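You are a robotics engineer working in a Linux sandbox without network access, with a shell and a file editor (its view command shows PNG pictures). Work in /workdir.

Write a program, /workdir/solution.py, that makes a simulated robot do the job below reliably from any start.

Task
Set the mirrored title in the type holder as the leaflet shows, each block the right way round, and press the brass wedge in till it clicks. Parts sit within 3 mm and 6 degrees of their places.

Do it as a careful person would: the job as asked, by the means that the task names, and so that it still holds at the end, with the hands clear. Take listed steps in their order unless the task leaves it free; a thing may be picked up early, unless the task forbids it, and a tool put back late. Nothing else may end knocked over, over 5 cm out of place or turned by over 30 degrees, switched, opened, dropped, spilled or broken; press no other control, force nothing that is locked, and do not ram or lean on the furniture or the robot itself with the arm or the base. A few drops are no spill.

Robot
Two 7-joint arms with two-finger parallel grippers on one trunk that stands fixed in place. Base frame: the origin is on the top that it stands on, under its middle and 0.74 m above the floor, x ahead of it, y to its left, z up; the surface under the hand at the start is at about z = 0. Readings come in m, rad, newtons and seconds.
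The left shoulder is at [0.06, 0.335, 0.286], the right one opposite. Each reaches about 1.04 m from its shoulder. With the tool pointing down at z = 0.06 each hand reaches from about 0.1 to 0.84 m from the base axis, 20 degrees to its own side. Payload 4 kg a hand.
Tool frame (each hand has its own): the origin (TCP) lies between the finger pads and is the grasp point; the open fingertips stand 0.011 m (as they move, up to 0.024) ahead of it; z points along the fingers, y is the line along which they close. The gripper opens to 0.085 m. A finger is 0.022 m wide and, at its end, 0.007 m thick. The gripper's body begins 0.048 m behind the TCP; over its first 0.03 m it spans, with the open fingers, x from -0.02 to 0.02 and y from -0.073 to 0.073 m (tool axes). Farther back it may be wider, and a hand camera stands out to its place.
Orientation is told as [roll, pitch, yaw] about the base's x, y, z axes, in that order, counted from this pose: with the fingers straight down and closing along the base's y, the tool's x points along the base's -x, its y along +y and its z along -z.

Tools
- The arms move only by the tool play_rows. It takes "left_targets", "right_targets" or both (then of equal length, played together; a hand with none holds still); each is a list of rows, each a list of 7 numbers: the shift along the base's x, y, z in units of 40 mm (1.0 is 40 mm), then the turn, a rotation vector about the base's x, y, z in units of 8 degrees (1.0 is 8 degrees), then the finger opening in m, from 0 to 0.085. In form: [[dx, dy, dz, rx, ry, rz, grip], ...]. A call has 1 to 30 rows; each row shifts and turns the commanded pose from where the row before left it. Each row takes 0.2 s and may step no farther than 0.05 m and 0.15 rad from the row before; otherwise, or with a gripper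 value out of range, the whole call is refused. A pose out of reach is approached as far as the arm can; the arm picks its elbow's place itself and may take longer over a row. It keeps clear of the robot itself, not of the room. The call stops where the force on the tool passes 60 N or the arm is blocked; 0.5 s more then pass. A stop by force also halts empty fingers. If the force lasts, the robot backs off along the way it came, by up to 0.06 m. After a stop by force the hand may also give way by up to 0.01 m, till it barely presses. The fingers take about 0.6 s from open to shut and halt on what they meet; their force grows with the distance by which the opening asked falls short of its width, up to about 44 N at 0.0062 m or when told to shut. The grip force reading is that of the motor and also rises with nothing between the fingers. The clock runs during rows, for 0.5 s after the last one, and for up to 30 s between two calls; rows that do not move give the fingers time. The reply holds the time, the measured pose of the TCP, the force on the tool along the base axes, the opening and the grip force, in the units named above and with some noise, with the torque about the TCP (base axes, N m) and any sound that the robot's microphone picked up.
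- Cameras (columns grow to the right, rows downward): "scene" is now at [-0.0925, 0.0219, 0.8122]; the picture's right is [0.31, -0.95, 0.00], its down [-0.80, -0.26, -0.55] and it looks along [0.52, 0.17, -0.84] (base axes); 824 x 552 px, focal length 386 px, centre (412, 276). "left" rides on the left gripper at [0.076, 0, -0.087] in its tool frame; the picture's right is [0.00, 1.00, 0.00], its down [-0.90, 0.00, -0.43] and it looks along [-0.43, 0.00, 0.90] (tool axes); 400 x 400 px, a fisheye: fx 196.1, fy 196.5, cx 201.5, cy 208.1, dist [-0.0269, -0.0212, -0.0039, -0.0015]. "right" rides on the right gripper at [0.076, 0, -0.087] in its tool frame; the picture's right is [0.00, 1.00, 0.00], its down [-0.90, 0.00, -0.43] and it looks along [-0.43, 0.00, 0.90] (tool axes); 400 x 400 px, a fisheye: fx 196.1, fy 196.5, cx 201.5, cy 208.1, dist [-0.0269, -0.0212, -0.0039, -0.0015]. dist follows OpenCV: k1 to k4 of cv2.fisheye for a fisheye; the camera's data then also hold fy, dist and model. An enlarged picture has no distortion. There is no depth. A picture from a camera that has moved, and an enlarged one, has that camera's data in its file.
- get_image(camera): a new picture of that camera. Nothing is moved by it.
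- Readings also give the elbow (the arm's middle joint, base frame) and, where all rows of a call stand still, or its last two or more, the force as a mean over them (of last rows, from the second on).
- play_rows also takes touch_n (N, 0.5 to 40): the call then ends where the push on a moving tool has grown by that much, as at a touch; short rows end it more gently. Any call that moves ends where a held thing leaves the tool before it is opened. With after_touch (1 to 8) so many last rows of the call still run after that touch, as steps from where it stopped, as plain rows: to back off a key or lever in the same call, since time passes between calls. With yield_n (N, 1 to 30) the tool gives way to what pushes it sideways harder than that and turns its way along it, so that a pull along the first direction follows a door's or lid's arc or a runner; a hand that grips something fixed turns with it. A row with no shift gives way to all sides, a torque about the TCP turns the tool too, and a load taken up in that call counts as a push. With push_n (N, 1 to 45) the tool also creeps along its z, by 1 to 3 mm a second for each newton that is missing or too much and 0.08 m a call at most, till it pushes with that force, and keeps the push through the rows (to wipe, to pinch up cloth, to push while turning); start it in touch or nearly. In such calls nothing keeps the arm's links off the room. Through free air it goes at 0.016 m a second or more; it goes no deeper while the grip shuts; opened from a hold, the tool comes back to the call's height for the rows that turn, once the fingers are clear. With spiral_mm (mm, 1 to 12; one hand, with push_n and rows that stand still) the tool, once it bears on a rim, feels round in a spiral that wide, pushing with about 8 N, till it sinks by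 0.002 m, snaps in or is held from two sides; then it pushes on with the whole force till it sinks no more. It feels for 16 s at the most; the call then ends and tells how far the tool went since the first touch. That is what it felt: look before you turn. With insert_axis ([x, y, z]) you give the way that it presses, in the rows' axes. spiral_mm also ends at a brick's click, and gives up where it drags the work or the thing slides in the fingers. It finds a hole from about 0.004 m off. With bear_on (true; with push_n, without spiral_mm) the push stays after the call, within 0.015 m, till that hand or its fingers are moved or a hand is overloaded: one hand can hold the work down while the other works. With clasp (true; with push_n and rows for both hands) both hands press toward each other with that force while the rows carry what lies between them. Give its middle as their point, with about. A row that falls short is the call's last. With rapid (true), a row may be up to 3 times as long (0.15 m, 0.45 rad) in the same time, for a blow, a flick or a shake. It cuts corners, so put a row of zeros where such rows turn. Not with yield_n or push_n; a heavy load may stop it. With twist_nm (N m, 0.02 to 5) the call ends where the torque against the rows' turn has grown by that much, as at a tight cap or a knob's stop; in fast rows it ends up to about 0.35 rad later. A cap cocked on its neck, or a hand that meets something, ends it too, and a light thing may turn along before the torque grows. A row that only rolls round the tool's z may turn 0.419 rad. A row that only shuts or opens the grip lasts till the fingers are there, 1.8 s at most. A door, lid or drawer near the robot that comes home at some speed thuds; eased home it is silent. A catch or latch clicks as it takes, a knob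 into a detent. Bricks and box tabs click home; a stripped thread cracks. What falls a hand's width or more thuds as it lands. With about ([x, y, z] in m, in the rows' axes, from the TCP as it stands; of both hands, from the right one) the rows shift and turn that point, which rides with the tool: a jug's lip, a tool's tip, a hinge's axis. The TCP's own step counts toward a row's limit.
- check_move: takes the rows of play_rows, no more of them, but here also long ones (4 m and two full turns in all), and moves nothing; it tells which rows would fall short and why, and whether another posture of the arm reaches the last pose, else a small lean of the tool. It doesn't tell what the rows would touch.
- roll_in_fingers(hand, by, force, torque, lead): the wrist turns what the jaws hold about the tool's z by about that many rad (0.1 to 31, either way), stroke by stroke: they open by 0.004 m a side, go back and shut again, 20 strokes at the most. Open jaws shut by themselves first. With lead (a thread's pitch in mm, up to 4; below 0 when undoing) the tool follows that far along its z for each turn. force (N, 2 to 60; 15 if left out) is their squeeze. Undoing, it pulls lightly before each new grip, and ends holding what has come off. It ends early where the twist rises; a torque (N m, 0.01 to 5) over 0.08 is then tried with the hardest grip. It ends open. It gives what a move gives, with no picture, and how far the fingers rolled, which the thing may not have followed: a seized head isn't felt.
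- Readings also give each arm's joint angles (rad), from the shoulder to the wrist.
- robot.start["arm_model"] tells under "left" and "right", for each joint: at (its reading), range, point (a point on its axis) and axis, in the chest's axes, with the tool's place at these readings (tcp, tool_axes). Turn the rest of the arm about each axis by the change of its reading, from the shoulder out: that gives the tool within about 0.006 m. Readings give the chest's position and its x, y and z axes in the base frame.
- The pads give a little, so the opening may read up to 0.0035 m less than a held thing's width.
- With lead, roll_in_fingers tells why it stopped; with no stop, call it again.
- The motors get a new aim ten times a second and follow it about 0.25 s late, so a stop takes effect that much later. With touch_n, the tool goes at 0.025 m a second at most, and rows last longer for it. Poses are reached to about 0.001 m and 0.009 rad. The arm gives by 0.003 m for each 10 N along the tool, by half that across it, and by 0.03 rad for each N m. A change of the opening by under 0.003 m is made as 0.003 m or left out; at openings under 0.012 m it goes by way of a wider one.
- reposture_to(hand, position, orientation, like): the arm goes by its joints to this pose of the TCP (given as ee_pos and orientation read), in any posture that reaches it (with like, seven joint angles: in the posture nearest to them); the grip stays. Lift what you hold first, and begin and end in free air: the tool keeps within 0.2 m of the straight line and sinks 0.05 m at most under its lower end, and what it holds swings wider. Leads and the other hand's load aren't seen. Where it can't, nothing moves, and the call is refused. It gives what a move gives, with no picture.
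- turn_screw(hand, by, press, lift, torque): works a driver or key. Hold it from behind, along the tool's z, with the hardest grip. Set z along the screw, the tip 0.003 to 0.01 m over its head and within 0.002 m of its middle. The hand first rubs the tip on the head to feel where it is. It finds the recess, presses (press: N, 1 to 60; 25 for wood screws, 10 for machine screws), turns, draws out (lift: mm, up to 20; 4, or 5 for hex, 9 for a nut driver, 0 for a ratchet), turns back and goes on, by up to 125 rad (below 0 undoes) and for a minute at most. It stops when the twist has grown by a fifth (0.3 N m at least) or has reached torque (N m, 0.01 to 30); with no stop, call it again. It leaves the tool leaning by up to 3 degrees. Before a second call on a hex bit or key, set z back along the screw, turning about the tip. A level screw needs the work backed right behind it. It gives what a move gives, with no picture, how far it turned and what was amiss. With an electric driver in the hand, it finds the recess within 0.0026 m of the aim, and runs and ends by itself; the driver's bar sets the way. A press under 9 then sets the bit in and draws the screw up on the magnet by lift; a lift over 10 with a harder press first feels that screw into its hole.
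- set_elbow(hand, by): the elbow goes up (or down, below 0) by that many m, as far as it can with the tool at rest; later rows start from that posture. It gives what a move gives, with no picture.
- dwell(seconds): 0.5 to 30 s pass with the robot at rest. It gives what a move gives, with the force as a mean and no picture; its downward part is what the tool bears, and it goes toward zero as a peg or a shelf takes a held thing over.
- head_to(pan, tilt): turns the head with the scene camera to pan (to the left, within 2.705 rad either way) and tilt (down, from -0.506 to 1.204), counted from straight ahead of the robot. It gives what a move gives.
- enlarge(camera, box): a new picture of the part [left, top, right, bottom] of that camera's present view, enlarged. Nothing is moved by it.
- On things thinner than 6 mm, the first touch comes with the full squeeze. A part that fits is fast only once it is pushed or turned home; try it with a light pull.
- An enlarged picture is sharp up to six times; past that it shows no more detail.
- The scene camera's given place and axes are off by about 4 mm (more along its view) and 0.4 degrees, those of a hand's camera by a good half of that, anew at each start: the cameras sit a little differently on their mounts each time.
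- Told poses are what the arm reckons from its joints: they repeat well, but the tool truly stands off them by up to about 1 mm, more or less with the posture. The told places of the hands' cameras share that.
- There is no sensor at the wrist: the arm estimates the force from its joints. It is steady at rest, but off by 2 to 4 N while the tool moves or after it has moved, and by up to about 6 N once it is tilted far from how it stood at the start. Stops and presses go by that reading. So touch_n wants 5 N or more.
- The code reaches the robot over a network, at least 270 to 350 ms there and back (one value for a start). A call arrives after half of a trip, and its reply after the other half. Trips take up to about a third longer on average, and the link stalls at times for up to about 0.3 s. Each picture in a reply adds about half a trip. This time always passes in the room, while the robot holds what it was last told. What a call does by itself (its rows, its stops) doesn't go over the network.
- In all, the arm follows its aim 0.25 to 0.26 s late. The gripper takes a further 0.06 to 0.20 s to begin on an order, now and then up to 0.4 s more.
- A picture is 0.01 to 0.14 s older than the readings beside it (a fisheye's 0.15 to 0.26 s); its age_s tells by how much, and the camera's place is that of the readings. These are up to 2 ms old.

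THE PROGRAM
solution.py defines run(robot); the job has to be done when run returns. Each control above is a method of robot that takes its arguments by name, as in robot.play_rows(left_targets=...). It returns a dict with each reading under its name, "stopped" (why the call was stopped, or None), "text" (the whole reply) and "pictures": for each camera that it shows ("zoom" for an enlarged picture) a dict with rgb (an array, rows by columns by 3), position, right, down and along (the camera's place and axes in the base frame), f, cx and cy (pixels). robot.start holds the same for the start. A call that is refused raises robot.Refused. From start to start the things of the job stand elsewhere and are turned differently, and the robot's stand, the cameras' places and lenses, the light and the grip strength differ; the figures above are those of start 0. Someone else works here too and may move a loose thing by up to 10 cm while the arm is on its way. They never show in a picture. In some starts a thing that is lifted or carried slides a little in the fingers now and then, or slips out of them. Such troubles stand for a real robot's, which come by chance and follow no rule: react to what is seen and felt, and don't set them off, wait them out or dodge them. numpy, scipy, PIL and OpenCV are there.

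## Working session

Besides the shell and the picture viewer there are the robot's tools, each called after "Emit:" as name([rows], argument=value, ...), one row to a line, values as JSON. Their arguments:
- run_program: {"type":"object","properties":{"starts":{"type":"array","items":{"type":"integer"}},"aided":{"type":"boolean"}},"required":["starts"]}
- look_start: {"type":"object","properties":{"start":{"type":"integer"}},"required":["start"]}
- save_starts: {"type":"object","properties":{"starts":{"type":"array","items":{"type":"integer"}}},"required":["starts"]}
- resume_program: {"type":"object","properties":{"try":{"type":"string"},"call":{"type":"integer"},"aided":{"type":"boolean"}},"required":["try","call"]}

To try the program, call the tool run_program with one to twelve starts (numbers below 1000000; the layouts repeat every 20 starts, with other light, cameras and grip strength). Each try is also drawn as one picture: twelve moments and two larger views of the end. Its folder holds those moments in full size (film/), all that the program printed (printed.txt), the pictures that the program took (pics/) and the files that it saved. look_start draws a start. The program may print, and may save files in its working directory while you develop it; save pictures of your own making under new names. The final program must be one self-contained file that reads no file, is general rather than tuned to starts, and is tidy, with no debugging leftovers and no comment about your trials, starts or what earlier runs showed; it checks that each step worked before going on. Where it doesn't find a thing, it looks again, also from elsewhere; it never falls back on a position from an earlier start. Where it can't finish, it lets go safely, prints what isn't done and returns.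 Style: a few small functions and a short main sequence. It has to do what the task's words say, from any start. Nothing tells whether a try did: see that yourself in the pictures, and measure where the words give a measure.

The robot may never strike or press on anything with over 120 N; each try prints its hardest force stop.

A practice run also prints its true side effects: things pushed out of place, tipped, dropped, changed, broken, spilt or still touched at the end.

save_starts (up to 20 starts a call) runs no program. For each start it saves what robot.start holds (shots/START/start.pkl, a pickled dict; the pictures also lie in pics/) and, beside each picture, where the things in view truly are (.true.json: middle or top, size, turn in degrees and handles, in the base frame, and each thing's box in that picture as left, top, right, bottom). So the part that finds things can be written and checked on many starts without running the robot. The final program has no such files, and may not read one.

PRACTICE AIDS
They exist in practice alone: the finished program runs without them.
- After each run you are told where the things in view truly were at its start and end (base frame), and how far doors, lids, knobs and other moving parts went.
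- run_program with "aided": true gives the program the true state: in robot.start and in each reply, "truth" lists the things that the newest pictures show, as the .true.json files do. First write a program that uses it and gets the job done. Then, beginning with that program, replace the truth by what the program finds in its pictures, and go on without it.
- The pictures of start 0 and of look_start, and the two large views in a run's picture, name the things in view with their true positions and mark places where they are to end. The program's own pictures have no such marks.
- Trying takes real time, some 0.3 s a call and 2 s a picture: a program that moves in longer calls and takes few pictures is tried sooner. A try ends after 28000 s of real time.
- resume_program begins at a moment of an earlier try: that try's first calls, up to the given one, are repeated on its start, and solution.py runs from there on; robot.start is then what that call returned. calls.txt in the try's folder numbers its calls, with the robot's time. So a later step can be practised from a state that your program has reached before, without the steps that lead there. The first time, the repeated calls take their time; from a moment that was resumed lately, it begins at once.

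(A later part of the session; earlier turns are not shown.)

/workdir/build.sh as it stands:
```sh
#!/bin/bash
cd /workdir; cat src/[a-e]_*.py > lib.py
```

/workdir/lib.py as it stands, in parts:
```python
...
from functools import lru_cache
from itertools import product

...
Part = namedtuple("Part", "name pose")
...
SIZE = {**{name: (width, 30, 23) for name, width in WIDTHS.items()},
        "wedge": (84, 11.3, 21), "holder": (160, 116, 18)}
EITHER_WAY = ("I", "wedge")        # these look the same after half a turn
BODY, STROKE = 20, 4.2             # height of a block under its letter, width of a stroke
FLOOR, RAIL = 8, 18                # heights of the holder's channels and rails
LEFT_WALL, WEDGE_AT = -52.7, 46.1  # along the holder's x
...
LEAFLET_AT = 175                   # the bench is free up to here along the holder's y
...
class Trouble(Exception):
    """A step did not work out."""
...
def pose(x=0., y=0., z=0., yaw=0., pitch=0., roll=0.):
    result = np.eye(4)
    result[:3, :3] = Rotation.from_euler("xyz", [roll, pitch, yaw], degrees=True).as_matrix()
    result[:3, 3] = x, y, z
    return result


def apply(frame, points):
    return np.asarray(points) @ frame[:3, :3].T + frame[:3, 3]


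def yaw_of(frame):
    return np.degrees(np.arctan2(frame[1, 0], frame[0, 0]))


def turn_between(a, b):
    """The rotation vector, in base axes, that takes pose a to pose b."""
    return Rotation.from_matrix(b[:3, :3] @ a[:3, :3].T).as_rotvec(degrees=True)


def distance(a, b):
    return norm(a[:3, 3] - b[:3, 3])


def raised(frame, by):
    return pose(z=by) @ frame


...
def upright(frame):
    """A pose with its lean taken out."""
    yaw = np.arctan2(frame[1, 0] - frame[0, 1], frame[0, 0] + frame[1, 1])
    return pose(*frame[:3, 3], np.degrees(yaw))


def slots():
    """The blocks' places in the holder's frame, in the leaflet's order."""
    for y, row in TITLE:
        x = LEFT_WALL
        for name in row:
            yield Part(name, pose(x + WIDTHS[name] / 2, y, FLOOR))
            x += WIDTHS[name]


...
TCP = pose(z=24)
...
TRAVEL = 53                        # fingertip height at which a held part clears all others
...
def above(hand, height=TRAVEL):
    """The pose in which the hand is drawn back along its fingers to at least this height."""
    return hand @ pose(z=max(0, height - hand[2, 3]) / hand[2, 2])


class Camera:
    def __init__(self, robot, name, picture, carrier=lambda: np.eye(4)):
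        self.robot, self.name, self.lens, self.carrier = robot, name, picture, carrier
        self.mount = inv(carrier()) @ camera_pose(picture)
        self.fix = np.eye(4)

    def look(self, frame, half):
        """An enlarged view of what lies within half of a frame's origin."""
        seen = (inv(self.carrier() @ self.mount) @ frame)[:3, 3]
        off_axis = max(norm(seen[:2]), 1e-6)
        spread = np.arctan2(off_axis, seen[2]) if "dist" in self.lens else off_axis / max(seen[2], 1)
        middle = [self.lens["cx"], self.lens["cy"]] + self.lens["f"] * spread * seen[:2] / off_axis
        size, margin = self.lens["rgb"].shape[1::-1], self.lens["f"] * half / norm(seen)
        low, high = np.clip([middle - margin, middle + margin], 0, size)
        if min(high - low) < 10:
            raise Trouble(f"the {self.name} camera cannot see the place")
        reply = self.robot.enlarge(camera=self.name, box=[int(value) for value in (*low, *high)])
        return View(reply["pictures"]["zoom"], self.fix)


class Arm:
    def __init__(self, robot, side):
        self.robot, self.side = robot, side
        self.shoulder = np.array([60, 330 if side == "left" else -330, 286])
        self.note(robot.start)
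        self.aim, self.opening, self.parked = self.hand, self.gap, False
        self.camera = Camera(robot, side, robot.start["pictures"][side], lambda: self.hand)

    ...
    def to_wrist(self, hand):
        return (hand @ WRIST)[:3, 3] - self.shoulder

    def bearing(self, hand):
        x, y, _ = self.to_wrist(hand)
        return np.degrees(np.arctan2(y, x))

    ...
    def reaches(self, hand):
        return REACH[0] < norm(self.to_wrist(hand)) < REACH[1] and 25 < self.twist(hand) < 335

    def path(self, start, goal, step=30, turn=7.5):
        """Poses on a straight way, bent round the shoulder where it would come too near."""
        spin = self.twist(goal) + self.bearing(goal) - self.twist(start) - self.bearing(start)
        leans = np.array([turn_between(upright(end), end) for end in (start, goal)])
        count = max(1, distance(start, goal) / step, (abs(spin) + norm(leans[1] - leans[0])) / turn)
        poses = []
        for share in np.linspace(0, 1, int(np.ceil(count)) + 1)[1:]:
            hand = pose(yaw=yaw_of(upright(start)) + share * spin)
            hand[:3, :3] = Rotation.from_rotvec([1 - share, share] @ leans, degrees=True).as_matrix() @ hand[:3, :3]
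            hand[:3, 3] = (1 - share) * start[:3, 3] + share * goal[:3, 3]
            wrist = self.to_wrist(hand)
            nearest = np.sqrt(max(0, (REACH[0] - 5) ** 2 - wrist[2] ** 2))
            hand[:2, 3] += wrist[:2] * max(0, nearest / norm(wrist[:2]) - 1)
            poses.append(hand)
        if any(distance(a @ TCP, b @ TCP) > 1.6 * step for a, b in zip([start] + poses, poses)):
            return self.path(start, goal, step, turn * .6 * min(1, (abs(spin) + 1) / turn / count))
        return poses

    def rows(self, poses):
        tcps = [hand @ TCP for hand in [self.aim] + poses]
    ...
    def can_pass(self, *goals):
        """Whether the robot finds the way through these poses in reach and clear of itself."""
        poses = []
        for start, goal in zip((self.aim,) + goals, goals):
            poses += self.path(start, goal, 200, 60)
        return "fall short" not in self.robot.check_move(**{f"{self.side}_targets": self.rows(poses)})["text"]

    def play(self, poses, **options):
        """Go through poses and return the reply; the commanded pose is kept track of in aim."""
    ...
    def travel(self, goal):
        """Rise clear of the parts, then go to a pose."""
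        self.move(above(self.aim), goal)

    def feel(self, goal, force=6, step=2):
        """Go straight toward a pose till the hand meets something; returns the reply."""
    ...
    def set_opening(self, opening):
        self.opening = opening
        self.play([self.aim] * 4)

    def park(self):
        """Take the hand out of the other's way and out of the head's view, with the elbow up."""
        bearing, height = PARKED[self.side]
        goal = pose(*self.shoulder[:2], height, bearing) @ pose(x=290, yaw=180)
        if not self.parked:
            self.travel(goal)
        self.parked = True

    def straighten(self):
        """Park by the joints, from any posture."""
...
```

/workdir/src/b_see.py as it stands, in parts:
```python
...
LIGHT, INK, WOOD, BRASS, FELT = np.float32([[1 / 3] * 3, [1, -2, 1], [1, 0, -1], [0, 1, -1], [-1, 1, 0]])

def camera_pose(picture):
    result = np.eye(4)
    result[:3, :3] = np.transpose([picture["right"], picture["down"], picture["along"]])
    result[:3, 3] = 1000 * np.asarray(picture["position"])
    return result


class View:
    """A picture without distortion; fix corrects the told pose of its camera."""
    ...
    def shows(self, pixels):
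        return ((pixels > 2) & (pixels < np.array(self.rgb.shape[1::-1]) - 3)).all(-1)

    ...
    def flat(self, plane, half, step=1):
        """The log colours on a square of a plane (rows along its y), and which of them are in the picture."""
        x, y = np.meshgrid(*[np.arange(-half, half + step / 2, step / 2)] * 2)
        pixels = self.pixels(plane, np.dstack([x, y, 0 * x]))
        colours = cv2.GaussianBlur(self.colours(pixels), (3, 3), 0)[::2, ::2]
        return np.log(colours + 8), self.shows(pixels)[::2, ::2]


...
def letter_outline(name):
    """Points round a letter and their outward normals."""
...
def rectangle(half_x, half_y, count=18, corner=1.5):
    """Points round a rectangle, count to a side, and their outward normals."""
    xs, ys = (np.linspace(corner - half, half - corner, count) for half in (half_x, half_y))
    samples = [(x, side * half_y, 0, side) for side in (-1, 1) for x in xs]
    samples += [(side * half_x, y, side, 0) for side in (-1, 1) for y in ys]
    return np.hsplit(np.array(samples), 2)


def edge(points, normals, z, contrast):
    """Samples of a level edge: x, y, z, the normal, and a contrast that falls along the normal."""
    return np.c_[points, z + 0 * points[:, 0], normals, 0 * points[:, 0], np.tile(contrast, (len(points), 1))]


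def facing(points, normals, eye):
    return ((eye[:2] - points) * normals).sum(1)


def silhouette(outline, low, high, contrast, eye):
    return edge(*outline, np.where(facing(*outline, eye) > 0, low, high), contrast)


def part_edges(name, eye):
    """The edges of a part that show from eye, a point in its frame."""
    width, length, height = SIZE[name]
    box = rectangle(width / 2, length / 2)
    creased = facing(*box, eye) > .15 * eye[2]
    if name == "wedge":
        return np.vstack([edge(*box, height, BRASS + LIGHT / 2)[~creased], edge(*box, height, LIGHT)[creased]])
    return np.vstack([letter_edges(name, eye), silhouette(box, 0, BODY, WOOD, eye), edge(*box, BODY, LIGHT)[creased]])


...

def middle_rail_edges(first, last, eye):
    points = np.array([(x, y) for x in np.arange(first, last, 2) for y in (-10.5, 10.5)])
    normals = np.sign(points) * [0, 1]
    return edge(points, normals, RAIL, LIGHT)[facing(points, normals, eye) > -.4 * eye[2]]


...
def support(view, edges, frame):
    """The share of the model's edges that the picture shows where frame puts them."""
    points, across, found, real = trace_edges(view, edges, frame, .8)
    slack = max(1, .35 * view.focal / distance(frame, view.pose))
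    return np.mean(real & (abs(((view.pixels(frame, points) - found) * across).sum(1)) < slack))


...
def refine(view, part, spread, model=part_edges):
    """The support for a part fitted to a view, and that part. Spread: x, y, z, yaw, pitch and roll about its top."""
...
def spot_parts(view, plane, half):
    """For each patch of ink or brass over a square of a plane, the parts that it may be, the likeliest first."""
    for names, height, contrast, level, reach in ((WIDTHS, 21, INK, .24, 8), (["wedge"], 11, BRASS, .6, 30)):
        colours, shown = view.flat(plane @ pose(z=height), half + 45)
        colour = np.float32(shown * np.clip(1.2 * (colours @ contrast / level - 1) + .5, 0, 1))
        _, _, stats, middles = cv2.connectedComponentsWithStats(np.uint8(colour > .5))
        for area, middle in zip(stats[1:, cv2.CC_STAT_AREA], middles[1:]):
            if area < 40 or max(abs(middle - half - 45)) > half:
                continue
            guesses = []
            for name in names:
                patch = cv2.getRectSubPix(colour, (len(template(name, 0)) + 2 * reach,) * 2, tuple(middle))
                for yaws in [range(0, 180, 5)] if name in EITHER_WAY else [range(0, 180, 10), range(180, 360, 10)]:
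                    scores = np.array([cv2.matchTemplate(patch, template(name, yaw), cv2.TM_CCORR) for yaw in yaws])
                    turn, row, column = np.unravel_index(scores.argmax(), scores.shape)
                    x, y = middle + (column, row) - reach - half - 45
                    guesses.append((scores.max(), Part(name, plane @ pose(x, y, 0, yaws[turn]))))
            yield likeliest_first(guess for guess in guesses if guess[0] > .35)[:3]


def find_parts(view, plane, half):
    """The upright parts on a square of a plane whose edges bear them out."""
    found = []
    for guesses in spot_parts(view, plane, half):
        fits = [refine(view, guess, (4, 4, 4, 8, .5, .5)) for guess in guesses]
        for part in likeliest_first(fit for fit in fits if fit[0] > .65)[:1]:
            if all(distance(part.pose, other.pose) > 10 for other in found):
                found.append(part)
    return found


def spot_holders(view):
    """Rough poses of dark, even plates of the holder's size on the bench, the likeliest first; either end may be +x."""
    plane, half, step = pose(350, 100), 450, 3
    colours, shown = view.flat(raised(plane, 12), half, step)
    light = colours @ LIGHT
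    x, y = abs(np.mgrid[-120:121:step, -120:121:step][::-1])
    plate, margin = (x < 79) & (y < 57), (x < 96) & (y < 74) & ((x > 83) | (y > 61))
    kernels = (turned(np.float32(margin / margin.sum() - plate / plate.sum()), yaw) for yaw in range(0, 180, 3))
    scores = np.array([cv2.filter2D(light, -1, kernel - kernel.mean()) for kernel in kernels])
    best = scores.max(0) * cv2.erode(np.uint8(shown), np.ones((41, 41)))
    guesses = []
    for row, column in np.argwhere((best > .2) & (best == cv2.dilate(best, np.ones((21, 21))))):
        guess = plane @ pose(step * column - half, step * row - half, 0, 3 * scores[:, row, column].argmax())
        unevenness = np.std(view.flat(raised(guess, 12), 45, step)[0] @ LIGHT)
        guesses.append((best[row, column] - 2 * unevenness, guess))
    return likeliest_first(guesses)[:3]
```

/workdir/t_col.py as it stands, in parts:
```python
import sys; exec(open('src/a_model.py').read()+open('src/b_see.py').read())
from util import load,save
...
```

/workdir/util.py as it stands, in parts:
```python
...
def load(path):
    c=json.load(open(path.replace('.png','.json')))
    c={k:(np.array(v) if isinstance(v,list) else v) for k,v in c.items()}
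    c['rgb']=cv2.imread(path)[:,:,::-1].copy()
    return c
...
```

View /workdir/v/b.png

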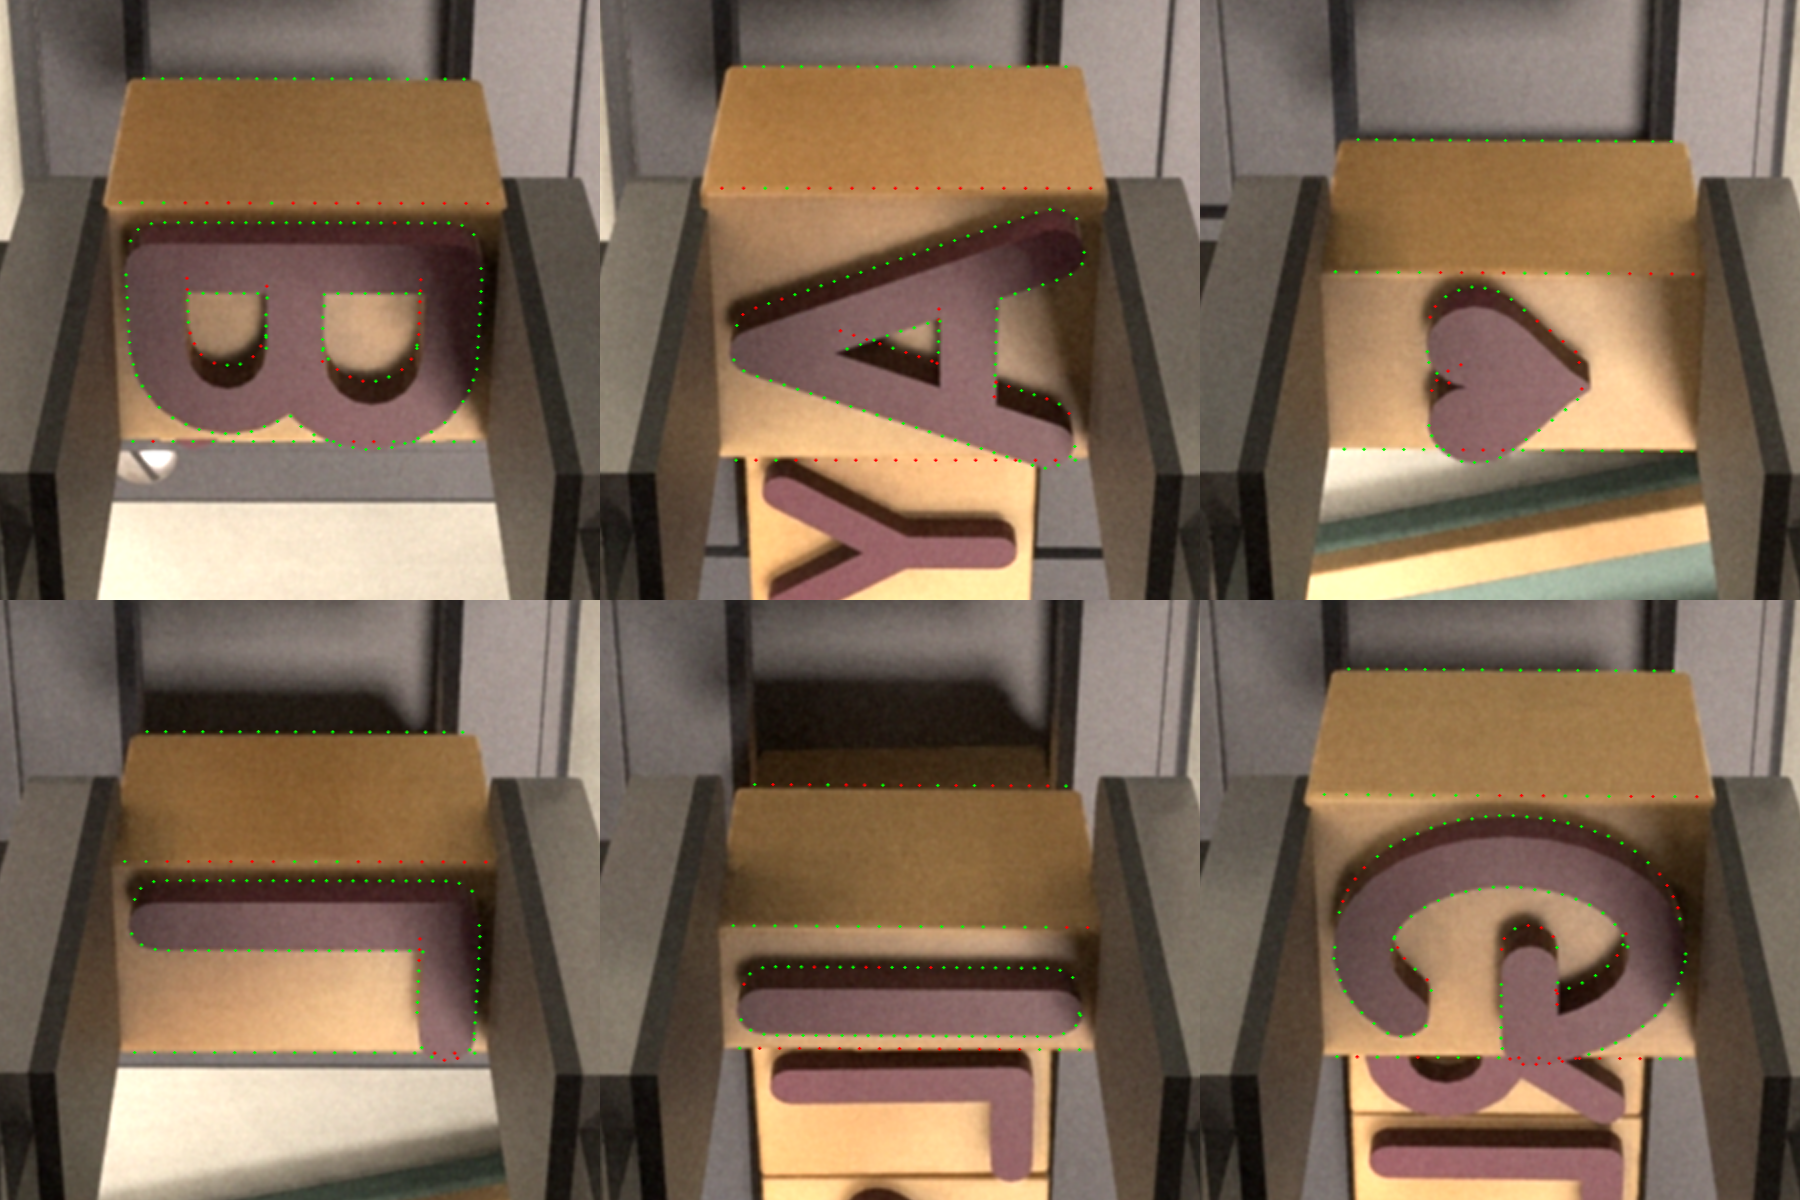

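```bash
cd /workdir; python - <<'EOF'
s=open('src/b_see.py').read()
i=s.index('def part_edges'); j=s.index('def middle_rail_edges')
s=s[:i]+'''def face_edges(name, eye):
    """The edges of a block's letter, or of the wedge's top, that show from eye, a point in the part's frame."""
    width, length, height = SIZE[name]
    if name != "wedge":
        return silhouette(letter_outline(name), BODY, height, INK, eye)
    top = rectangle(width / 2, length / 2)
    return np.where(creased(top, eye)[:, None], edge(*top, height, LIGHT), edge(*top, height, BRASS + LIGHT / 2))


def part_edges(name, eye):
    if name == "wedge":
        return face_edges(name, eye)
    box = rectangle(SIZE[name][0] / 2, SIZE[name][1] / 2)
    return np.vstack([face_edges(name, eye), silhouette(box, 0, BODY, WOOD, eye), edge(*box, BODY, LIGHT)[creased(box, eye)]])


def held_edges(name, eye):
    """A part's edges without the ends of a block, which the pads cover."""
    samples = part_edges(name, eye)
    return samples[abs(samples[:, 1]) < 14.5]


'''+s[j:]
s=s.replace('''def silhouette(''','''def creased(outline, eye):
    """Where the side under a top edge shows."""
    return facing(*outline, eye) > .15 * eye[2]


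def silhouette(''')
i=s.index('def find_parts'); j=s.index('def spot_holders')
s=s[:i]+'''def find_parts(view, plane, half, expected=()):
    """The upright parts on a square of a plane whose edges bear them out."""
    groups = [*spot_parts(view, plane, half), *([part] for part in expected)]
    fits = [refine(view, guess, (4, 4, 4, 8, .5, .5)) for guesses in groups for guess in guesses]
    found = []
    for part in likeliest_first(fit for fit in fits if fit[0] > .7):
        if all(distance(part.pose, other.pose) > 10 for other in found):
            found.append(part)
    return found


'''+s[j:]
s=s.replace("            yield likeliest_first(guess for guess in guesses if guess[0] > .35)[:3]","            yield from likeliest_first(guess for guess in guesses if guess[0] > .35)[:3]")
s=s.replace('''    groups = [*spot_parts(view, plane, half), *([part] for part in expected)]
    fits = [refine(view, guess, (4, 4, 4, 8, .5, .5)) for guesses in groups for guess in guesses]
''','''    fits = [refine(view, guess, (4, 4, 4, 8, .5, .5)) for guess in (*spot_parts(view, plane, half), *expected)]
''')
s=s.replace('"""For each patch of ink or brass over a square of a plane, the parts that it may be, the likeliest first."""','"""Rough guesses at the parts that the patches of ink or brass over a square of a plane belong to."""')
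s+='''

def fit_holder(view, guess):
    """The holder's pose near a rough guess, or None."""
    holder = guess @ pose(*fit([view], holder_edges, lambda values: [guess @ pose(*values)], (10, 10, 8, 3, .3, .3), WIDE))
    ends = [holder, holder @ pose(yaw=180)]
    joined = [support(view, lambda eye: middle_rail_edges(-52, -41, eye), end) for end in ends]
    holder = ends[np.argmax(joined)]
    return holder if max(joined) > min(joined) + .25 and support(view, holder_edges, holder) > .45 else None


def calibrate(views, holder, spread):
    """The holder's pose, free within spread, and the correction of a camera's mount that fit its views of it."""
    def frames(values):
        return [view.pose @ inv(view.pose @ pose(*values[6:])) @ holder @ pose(*values[:6]) for view in views]

    values = fit(views, holder_edges, frames, (*spread, 5, 5, 8, .4, .4, .4), WIDE)
    if np.mean([support(view, holder_edges, frame) for view, frame in zip(views, frames(values))]) < .45:
        raise Trouble("the holder does not show clearly")
    return holder @ pose(*values[:6]), pose(*values[6:])


def blank_spots(view, plane, half, radius):
    """Places on a square of a plane with nothing but even colour round them, the nearest to its middle first."""
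    colours, shown = view.flat(plane, half, 2)
    disc = cv2.getStructuringElement(cv2.MORPH_ELLIPSE, (radius + 1, radius + 1))
    steps = cv2.morphologyEx(cv2.blur(colours, (2, 2)), cv2.MORPH_GRADIENT, np.ones((3, 3))).max(2)
    blank = cv2.erode(np.uint8(shown & (steps < .1)), disc, borderValue=0)
    return [plane @ pose(x, y) for y, x in sorted(10 * np.argwhere(blank[::5, ::5]) - half, key=norm)]
'''
s=s.replace('''

def camera_pose(''','''WIDE = 12, 8, 6, 4, 2, 1, .8       # narrowing reaches of the search for the holder's edges


def camera_pose(''',1)
open('src/b_see.py','w').write(s)
s=open('src/a_model.py').read()
s=s.replace('''    """The blocks' places in the holder's frame, in the leaflet's order."""''','''    """The places of the blocks and of the wedge in the holder's frame, in the leaflet's order."""''')
s+='''    yield Part("wedge", pose(WEDGE_AT, 0, FLOOR, 90))
'''
open('src/a_model.py','w').write(s)
EOF
cat > src/d_plan.py <<'EOF'


# ---------------------------------------------------------------- choosing grips
# A grip is the pose of the hand in the frame of the part that it holds.

Move = namedtuple("Move", "arm part grip target")
GRIP_HEIGHT = 12.5                 # of the fingertips over a part's foot, so that they stay above the rails


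def setting_grips(name):
    """Upright grips on a block's ends that leave the side toward its left neighbour free."""
    return [pose(max(0, 12 - SIZE[name][0] / 2), 0, GRIP_HEIGHT, yaw) for yaw in (180, 0)]


def shifting_grips(name):
    yaws = (180, 0) if name == "wedge" else (180, 0, 90, 270)
    return [pose(0, 0, GRIP_HEIGHT, yaw, lean) for lean in (0, -12, 12, -24, 24, -32, 32) for yaw in yaws]


def ways_round(part):
    return [part, Part(part.name, part.pose @ pose(yaw=180))] if part.name in EITHER_WAY else [part]


def span(name, grip):
    """A part's size along the closing of the fingers."""
    return abs(grip[:3, 1]) @ SIZE[name]


def hand_points(opening):
    """Points on the fingers, the gripper's body and its camera."""
    fingers = product(np.arange(-11, 12, 2), (opening / 2, opening / 2 + 3.5, opening / 2 + 7), (0, 4, 8, 14, 22))
    body = product((-20, 0, 20), (opening / 2 + 25,), (35, 72))
    camera = product((-105, -80, -55), (0, 25, 45), (85,))
    points = np.array([*fingers, *body, *camera])
    return np.vstack([points, points * [1, -1, 1]])


def gap_to(part, points):
    half = np.array(SIZE[part.name]) / 2
    return norm(np.maximum(abs(apply(inv(part.pose), points) - [0, 0, half[2]]) - half, 0), axis=1).min()


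def safe_opening(name, grip, hand, others, holder):
    """The opening that leaves the most room to the part and to the things around it, or None if it is too tight."""
    near = [part for part in (*others, Part("holder", holder)) if distance(part.pose, hand) < 200]
    rooms = {}
    for extra in (14, 11, 8, 5):
        points = apply(hand, hand_points(span(name, grip) + extra))
        _, y, z = apply(inv(holder), points).T
        rooms[extra] = min(extra / 2, min(LEAFLET_AT + .7 * z - y), *(gap_to(part, points) for part in near))
    extra = max(rooms, key=rooms.get)
    return span(name, grip) + extra if rooms[extra] > 1.3 else None
EOF
cat > src/e_job.py <<'EOF'


# ---------------------------------------------------------------- the bench

class Bench:
    """The robot at its bench, with what it knows of the holder and the parts."""

    def __init__(self, robot):
        self.robot = robot
        self.arms = [Arm(robot, "right"), Arm(robot, "left")]
        self.head = self.holder = None
        self.loose, self.seated = [], []

    def park(self, but=None):
        for arm in self.arms:
            if arm is not but:
                arm.park()

    def find_holder(self):
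        for arm in self.arms:
            arm.straighten()
        for pan in (.45, 0, .9, -.45):
            self.robot.head_to(pan=pan, tilt=1.05)
            picture = self.robot.get_image(camera="scene")["pictures"]["scene"]
            self.head = Camera(self.robot, "scene", picture)
            for guess in spot_holders(View(picture)):
                view = self.head.look(guess, 110)
                holder = fit_holder(view, guess)
                if holder is not None:
                    holder = holder @ pose(z=-holder[2, 3])
                    for arm in self.arms[::-1]:
                        self.park(but=arm)
                        arm.measure_holder(upright(holder))
                    self.holder = self.arms[0].holder
                    self.head.fix = calibrate([view], self.holder, [.05] * 6)[1]
                    return
        raise Trouble("the holder was not found")

    def see(self, camera, place, half):
        """Look at a square of the bench, remember the loose parts on it and return them."""
        plane = pose(*place[:2, 3], 3, yaw_of(self.holder))
        expected = [part for part in self.loose if distance(part.pose, plane) < half]
        found = [part for part in find_parts(camera.look(raised(plane, 12), 1.1 * half), plane, half, expected)
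                 if (inv(self.holder) @ part.pose)[1, 3] < LEAFLET_AT
                 and all(distance(part.pose, other.pose) > 8 for other in self.seated)]
        self.loose = found + [part for part in self.loose if all(distance(part.pose, new.pose) > 12 for new in found)]
        return found

    def forget(self, part):
        self.loose = self.others_than(part, self.loose)

    @staticmethod
    def others_than(part, parts):
        return [other for other in parts if distance(other.pose, part.pose) > 1]

    def search(self):
        """Look over the bench, first with the head, then with the hands, pausing after each look."""
        yield
        self.park()
        for x, y in product((-220, -440, 0), (50, -190)):
            self.see(self.head, self.holder @ pose(x, y), 135)
        yield
        hidden = pose(140, 480)
        places = [self.holder @ pose(x, y) for x, y in product(range(-520, 100, 140), (-300, -170, -40, 90))]
        for place in sorted(places, key=lambda place: distance(place, hidden)):
            for arm in sorted(self.arms, key=lambda arm: arm.parked):
                hand = arm.lookout(place)
                if distance(hand, raised(place, hand[2, 3])) < 150:
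                    self.park(but=arm)
                    if arm.can_pass(hand):
                        arm.opening = 85
                        arm.travel(hand)
                        self.see(arm.camera, place, 100)
                        yield
                        break

    def find(self, name):
        """The loose parts of this name."""
        for _ in self.search():
            parts = [part for part in self.loose if part.name == name]
            if parts:
                return parts
        raise Trouble(f"no loose {name} was found")

    def opening_for(self, part, grip):
        others = self.others_than(part, self.loose + self.seated)
        return safe_opening(part.name, grip, part.pose @ grip, others, self.holder)

    def moves(self, arm, part, grips, targets):
        """The ways in which an arm has the reach and the room to carry a part to one of the targets."""
        for grip, turned_part in product(grips, ways_round(part)):
            hand = turned_part.pose @ grip
            if arm.reaches(hand) and arm.reaches(above(hand)) and self.opening_for(turned_part, grip):
                yield from (Move(arm, turned_part, grip, target) for target in targets
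                            if arm.reaches(target @ grip) and arm.reaches(above(target @ grip)))

    def setting_moves(self, part, slot):
        for arm in self.arms:
            yield from self.moves(arm, part, setting_grips(part.name), [arm.holder @ slot.pose])

    def shifting_moves(self, part, slot):
        """Moves to a free spot from which the part can be set."""
        self.park()
        plane = self.holder @ pose(-140, -20, 3)
        spots = blank_spots(self.head.look(plane, 190), plane, 170, 56 if part.name == "wedge" else 36)
        targets = [spot @ pose(yaw=yaw) for spot in spots[:60:6] for yaw in range(0, 360, 45)]
        targets = [target for target in targets if any(self.setting_moves(Part(part.name, target), slot))]
        for grip, arm in product(shifting_grips(part.name), self.arms):
            free = [target for target in targets if self.opening_for(Part(part.name, target), grip)]
            yield from islice(self.moves(arm, part, [grip], free), 0, 12, 4)

    def first_possible(self, moves):
        for move in moves:
            take, put = move.part.pose @ move.grip, move.target @ move.grip
            self.park(but=move.arm)
            if move.arm.can_pass(above(take), take, above(take), above(put), put):
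                return move
        return None


# ---------------------------------------------------------------- handling

def take(bench, move):
    """Look at a part from close by, grip it and lift it."""
    arm, part, grip, _ = move
    arm.opening = span(part.name, grip) + 14
    arm.travel(above(part.pose @ grip))
    seen = [turned_part for found in bench.see(arm.camera, part.pose, 60) for turned_part in ways_round(found)
            if found.name == part.name and distance(found.pose, part.pose) < 12
            and norm(turn_between(turned_part.pose, part.pose)) < 15]
    if not seen:
        bench.forget(part)
        raise Trouble(f"{part.name} is no longer where it was")
    part = Part(part.name, upright(seen[0].pose))
    hand, opening = part.pose @ grip, bench.opening_for(part, grip)
    if not opening:
        raise Trouble(f"there is no room for the fingers round {part.name}")
    bench.forget(part)
    arm.opening = opening
    arm.move(raised(hand, 18))
    arm.feel(hand, force=8, step=3)
    if distance(arm.hand, hand) > 3:
        raise Trouble(f"the fingers met something above {part.name}")
    arm.set_opening(span(part.name, grip) - 7)
    arm.load = Load(span(part.name, grip), hand)
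    arm.move(above(hand))
    if not arm.holds():
        raise Trouble(f"{part.name} is not in the fingers")


def measure_grip(arm, name, grip):
    """The grip as the hand's camera shows it."""
    held = Part(name, arm.hand @ inv(grip))
    view = arm.camera.look(raised(held.pose, 15), 55 if name == "wedge" else 30)
    score, held = refine(view, held, (3, 1, 3, .5, 6, .5), held_edges)
    seen = inv(held.pose) @ arm.hand
    print("   grip", name, round(score, 2), np.round(seen[:3, 3] - grip[:3, 3], 1), np.round(turn_between(grip, seen), 1))
    if not arm.holds() or score < .5 or distance(seen, grip) > 5 or norm(turn_between(seen, grip)) > 8:
        raise Trouble(f"{name} has slid in the fingers")
    return seen


def insert(arm, slot, grip):
    """Lower the held part into its slot, push a block up to its left neighbour, and let go."""
    is_block = slot.name != "wedge"
    lead = 1.5 * is_block
    for x, y in ((0, 0), (1, 0), (0, .9), (0, -.9)):
        arm.travel(above(arm.holder @ pose(lead + x, y) @ slot.pose @ grip))
        grip = measure_grip(arm, slot.name, grip)
        hand = arm.holder @ pose(lead + x, y) @ slot.pose @ grip
        arm.move(raised(hand, 24))
        arm.feel(raised(hand, -3))
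        print("   down", np.round((inv(arm.holder) @ arm.hand - inv(arm.holder) @ hand)[:3, 3], 1))
        if arm.hand[2, 3] - hand[2, 3] < (2.5 if is_block else 4):
            break
    else:
        raise Trouble(f"{slot.name} does not go into its slot")
    if is_block:
        arm.slide(arm.holder[:3, 0] * -(lead + x + .7))
    arm.release()


def is_seated(view, holder, slot):
    score, part = refine(view, Part(slot.name, holder @ slot.pose), (2, 2, 2, 3, 1, 1), face_edges)
    off = inv(holder @ slot.pose) @ part.pose
    print("   seated", slot.name, round(score, 2), np.round(off[:3, 3], 1), np.round(turn_between(np.eye(4), off), 1))
    return score > .5 and norm(off[:2, 3]) < 2.5 and abs(off[2, 3]) < 4 and norm(turn_between(np.eye(4), off)) < 5


def set_part(bench, slot):
    """Bring a part into its slot, by way of a free spot where it cannot be gripped for that as it lies."""
    for _ in range(8):
        parts = bench.find(slot.name)
        try:
            move = bench.first_possible(move for part in parts for move in bench.setting_moves(part, slot))
            if move:
                print(slot.name, move.arm.side, round(yaw_of(move.grip)))
                take(bench, move)
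                insert(move.arm, slot, move.grip)
                if is_seated(move.arm.camera.look(raised(move.target, BODY), 55), move.arm.holder, slot):
                    bench.seated.append(Part(slot.name, move.target))
                    return
                raise Trouble(f"{slot.name} does not sit right")
            move = bench.first_possible(bench.shifting_moves(parts[0], slot))
            if not move:
                raise Trouble(f"{slot.name} cannot be gripped")
            print("shift", slot.name, move.arm.side, np.round(move.grip[:3, :3], 1).tolist(), move.target[:3, 3])
            take(bench, move)
            move.arm.put_down(move.target @ move.grip)
            bench.see(move.arm.camera, move.target, 60)
        except Trouble as trouble:
            print(f"{trouble}; trying again")
            for arm in bench.arms:
                arm.let_go()
    raise Trouble(f"{slot.name} could not be set")


def over_holder(bench, x, height):
    """Bring a hand upright over the holder's middle line, closing along the rows; returns its arm."""
    for arm, yaw in product(bench.arms, (90, -90)):
        hand = arm.holder @ pose(x, 0, height, yaw)
        if arm.reaches(hand):
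            bench.park(but=arm)
            if arm.can_pass(hand, arm.holder @ pose(x, 0, 25, yaw)):
                arm.travel(hand)
                return arm
    raise Trouble("no hand reaches the holder")


def unseated(bench, wanted):
    """The slots that a look over the holder does not show rightly filled."""
    arm = over_holder(bench, 0, 75)
    arm.set_opening(85)
    view = arm.camera.look(arm.holder @ pose(z=28), 65)
    return [slot for slot in wanted if not is_seated(view, arm.holder, slot)]


def press_wedge(bench):
    """Press on the wedge's middle with the shut fingers till it clicks."""
    for force in (30, 40):
        arm = over_holder(bench, WEDGE_AT, TRAVEL)
        arm.set_opening(0)
        arm.move(raised(arm.aim, 37 - TRAVEL))
        reply = arm.feel(raised(arm.aim, -18), force, step=1)
        print("press", arm.hand[2, 3], reply["text"][-100:])
        arm.move(above(arm.aim))
        if any(sound in reply["text"] for sound in ("snap", "click")):
            return
    raise Trouble("the wedge did not click")


def run(robot):
    bench = Bench(robot)
    *blocks, wedge = slots()
    try:
        bench.find_holder()
        for slot in blocks:
            set_part(bench, slot)
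        if unseated(bench, blocks):
            raise Trouble("not all blocks sit right")
        set_part(bench, wedge)
        press_wedge(bench)
        if unseated(bench, [*blocks, wedge]):
            raise Trouble("not all parts sit right")
        print("done")
    except Trouble as trouble:
        print(f"Not finished: {trouble}")
    bench.park()
EOF
python - <<'EOF'
s=open('/workdir/src/c_arm.py').read()
i=s.index('        if any(distance(a @ TCP'); j=s.index('        return poses\n\n    def rows')
s=s[:i]+s[j:]
s=s.replace('''        count = max(1, distance(start, goal) / step, (abs(spin) + norm(leans[1] - leans[0])) / turn)
''','''        swing = abs(self.bearing(goal) - self.bearing(start))
        count = max(1, distance(start, goal) / step, (max(abs(spin), 2 * swing) + norm(leans[1] - leans[0])) / turn)
''')
s=s.replace('''        self.aim, self.opening, self.parked = self.hand, self.gap, False
''','''        self.aim, self.opening = self.hand, self.gap
        self.parked, self.load, self.holder = False, None, None
''')
s=s.replace('''class Camera:''','''Load = namedtuple("Load", "width taken_at")


class Camera:''')
s=s.replace('''    def park(self):''','''    def slide(self, by):
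        goal = pose(*by) @ self.aim
        self.play(self.path(self.aim, goal, 1) + [goal])

    def holds(self):
        return self.load is not None and abs(self.gap - self.load.width + 1) < 3

    def release(self):
        self.set_opening(self.load.width + 7)
        self.load = None
        self.move(above(self.aim))

    def put_down(self, hand):
        """Carry the load to above a pose, lower it till it stands and let go."""
        self.travel(above(hand))
        self.feel(raised(hand, -8), step=3)
        self.release()

    def let_go(self):
        """Put a load back where it was taken, and rise clear of the parts."""
        self.move(above(self.aim))
        if self.holds():
            self.put_down(self.load.taken_at)
        self.load = None

    def lookout(self, place, height=140):
        """The upright pose in reach that is nearest to above a place, with the camera on the far side."""
        hand = pose(*place[:2, 3], height)
        radius = np.clip(norm(self.to_wrist(hand)[:2]), 270, 660)
        return pose(*self.shoulder[:2], height, self.bearing(hand)) @ pose(radius, yaw=180)

    def measure_holder(self, rough):
        """Look at the holder with the hand turned three ways; that also shows how its camera sits."""
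        self.opening = 85
        for back in range(0, 250, 40):
            hands = [self.lookout(rough, 95 + back / 2) @ pose(back, yaw=yaw) for yaw in (0, 80, -80)]
            if self.can_pass(*hands):
                break
        else:
            raise Trouble(f"the {self.side} hand cannot come near the holder")
        views = []
        for hand in hands:
            self.travel(hand)
            views.append(self.camera.look(raised(rough, 12), 95))
        self.holder, self.camera.fix = calibrate(views, rough, (8, 8, .3, 2, .1, .1))
        print(self.side, back, np.round(self.holder[:3, 3], 1), round(yaw_of(self.holder), 2), np.round(self.camera.fix[:3, 3], 1))

    def park(self):''')
s=s.replace('''    return hand @ pose(z=max(0, height - hand[2, 3]) / hand[2, 2])''','''    return raised(hand, max(0, height - hand[2, 3]))''').replace('"""The pose in which the hand is drawn back along its fingers to at least this height."""','"""A pose raised to at least this height."""')
open('/workdir/src/c_arm.py','w').write(s)
s=open('/workdir/src/a_model.py').read()
s=s.replace("from itertools import product","from itertools import islice, product")
open('/workdir/src/a_model.py','w').write(s)
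EOF
./build.sh; cp lib.py solution.py; python -c "import solution"; wc -l solution.py
```

```text
909 solution.py
```

Emit:
run_program(starts=[5])

```text
start 5: the program ran to its end; ended at 21 s after 12 calls; force stops 0; side effects: none; picture: runs/008_start5/film.png
truly, at the start (base frame, m): type block middle [0.302, 0.081, 0.018], turned -26.0 degrees; type block middle [0.408, 0.079, 0.018], turned -114.0 degrees; type block middle [0.375, 0.157, 0.018], turned -129.0 degrees; type block middle [0.253, 0.104, 0.018], turned -129.0 degrees; type block middle [0.34, 0.111, 0.018], turned -123.0 degrees; type block middle [0.271, 0.28, 0.012], turned -94.0 degrees; type block middle [0.289, 0.15, 0.018], turned 54.0 degrees; type block middle [0.355, 0.026, 0.018], turned -126.0 degrees; type block middle [0.512, 0.159, 0.012], turned -114.0 degrees; locking wedge middle [0.271, 0.021, 0.017], turned -127.0 degrees; leaflet middle [0.582, -0.02, 0.133], turned -135.0 degrees; type board middle [0.327, 0.095, 0.005], turned -127.0 degrees; leaflet middle [0.278, -0.335, 0.133], turned -135.0 degrees
truly, at the end (base frame, m): type block middle [0.302, 0.081, 0.018], turned -26.0 degrees; type block middle [0.408, 0.079, 0.018], turned -114.0 degrees; type block middle [0.375, 0.157, 0.018], turned -129.0 degrees; type block middle [0.253, 0.104, 0.018], turned -129.0 degrees; type block middle [0.34, 0.111, 0.018], turned -123.0 degrees; type block middle [0.271, 0.28, 0.012], turned -94.0 degrees; type block middle [0.289, 0.15, 0.018], turned 54.0 degrees; type block middle [0.355, 0.026, 0.018], turned -126.0 degrees; type block middle [0.512, 0.159, 0.012], turned -114.0 degrees; locking wedge middle [0.271, 0.021, 0.017],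 turned -127.0 degrees; leaflet middle [0.278, -0.335, 0.133], turned -135.0 degrees
Not finished: the left hand cannot come near the holder
```

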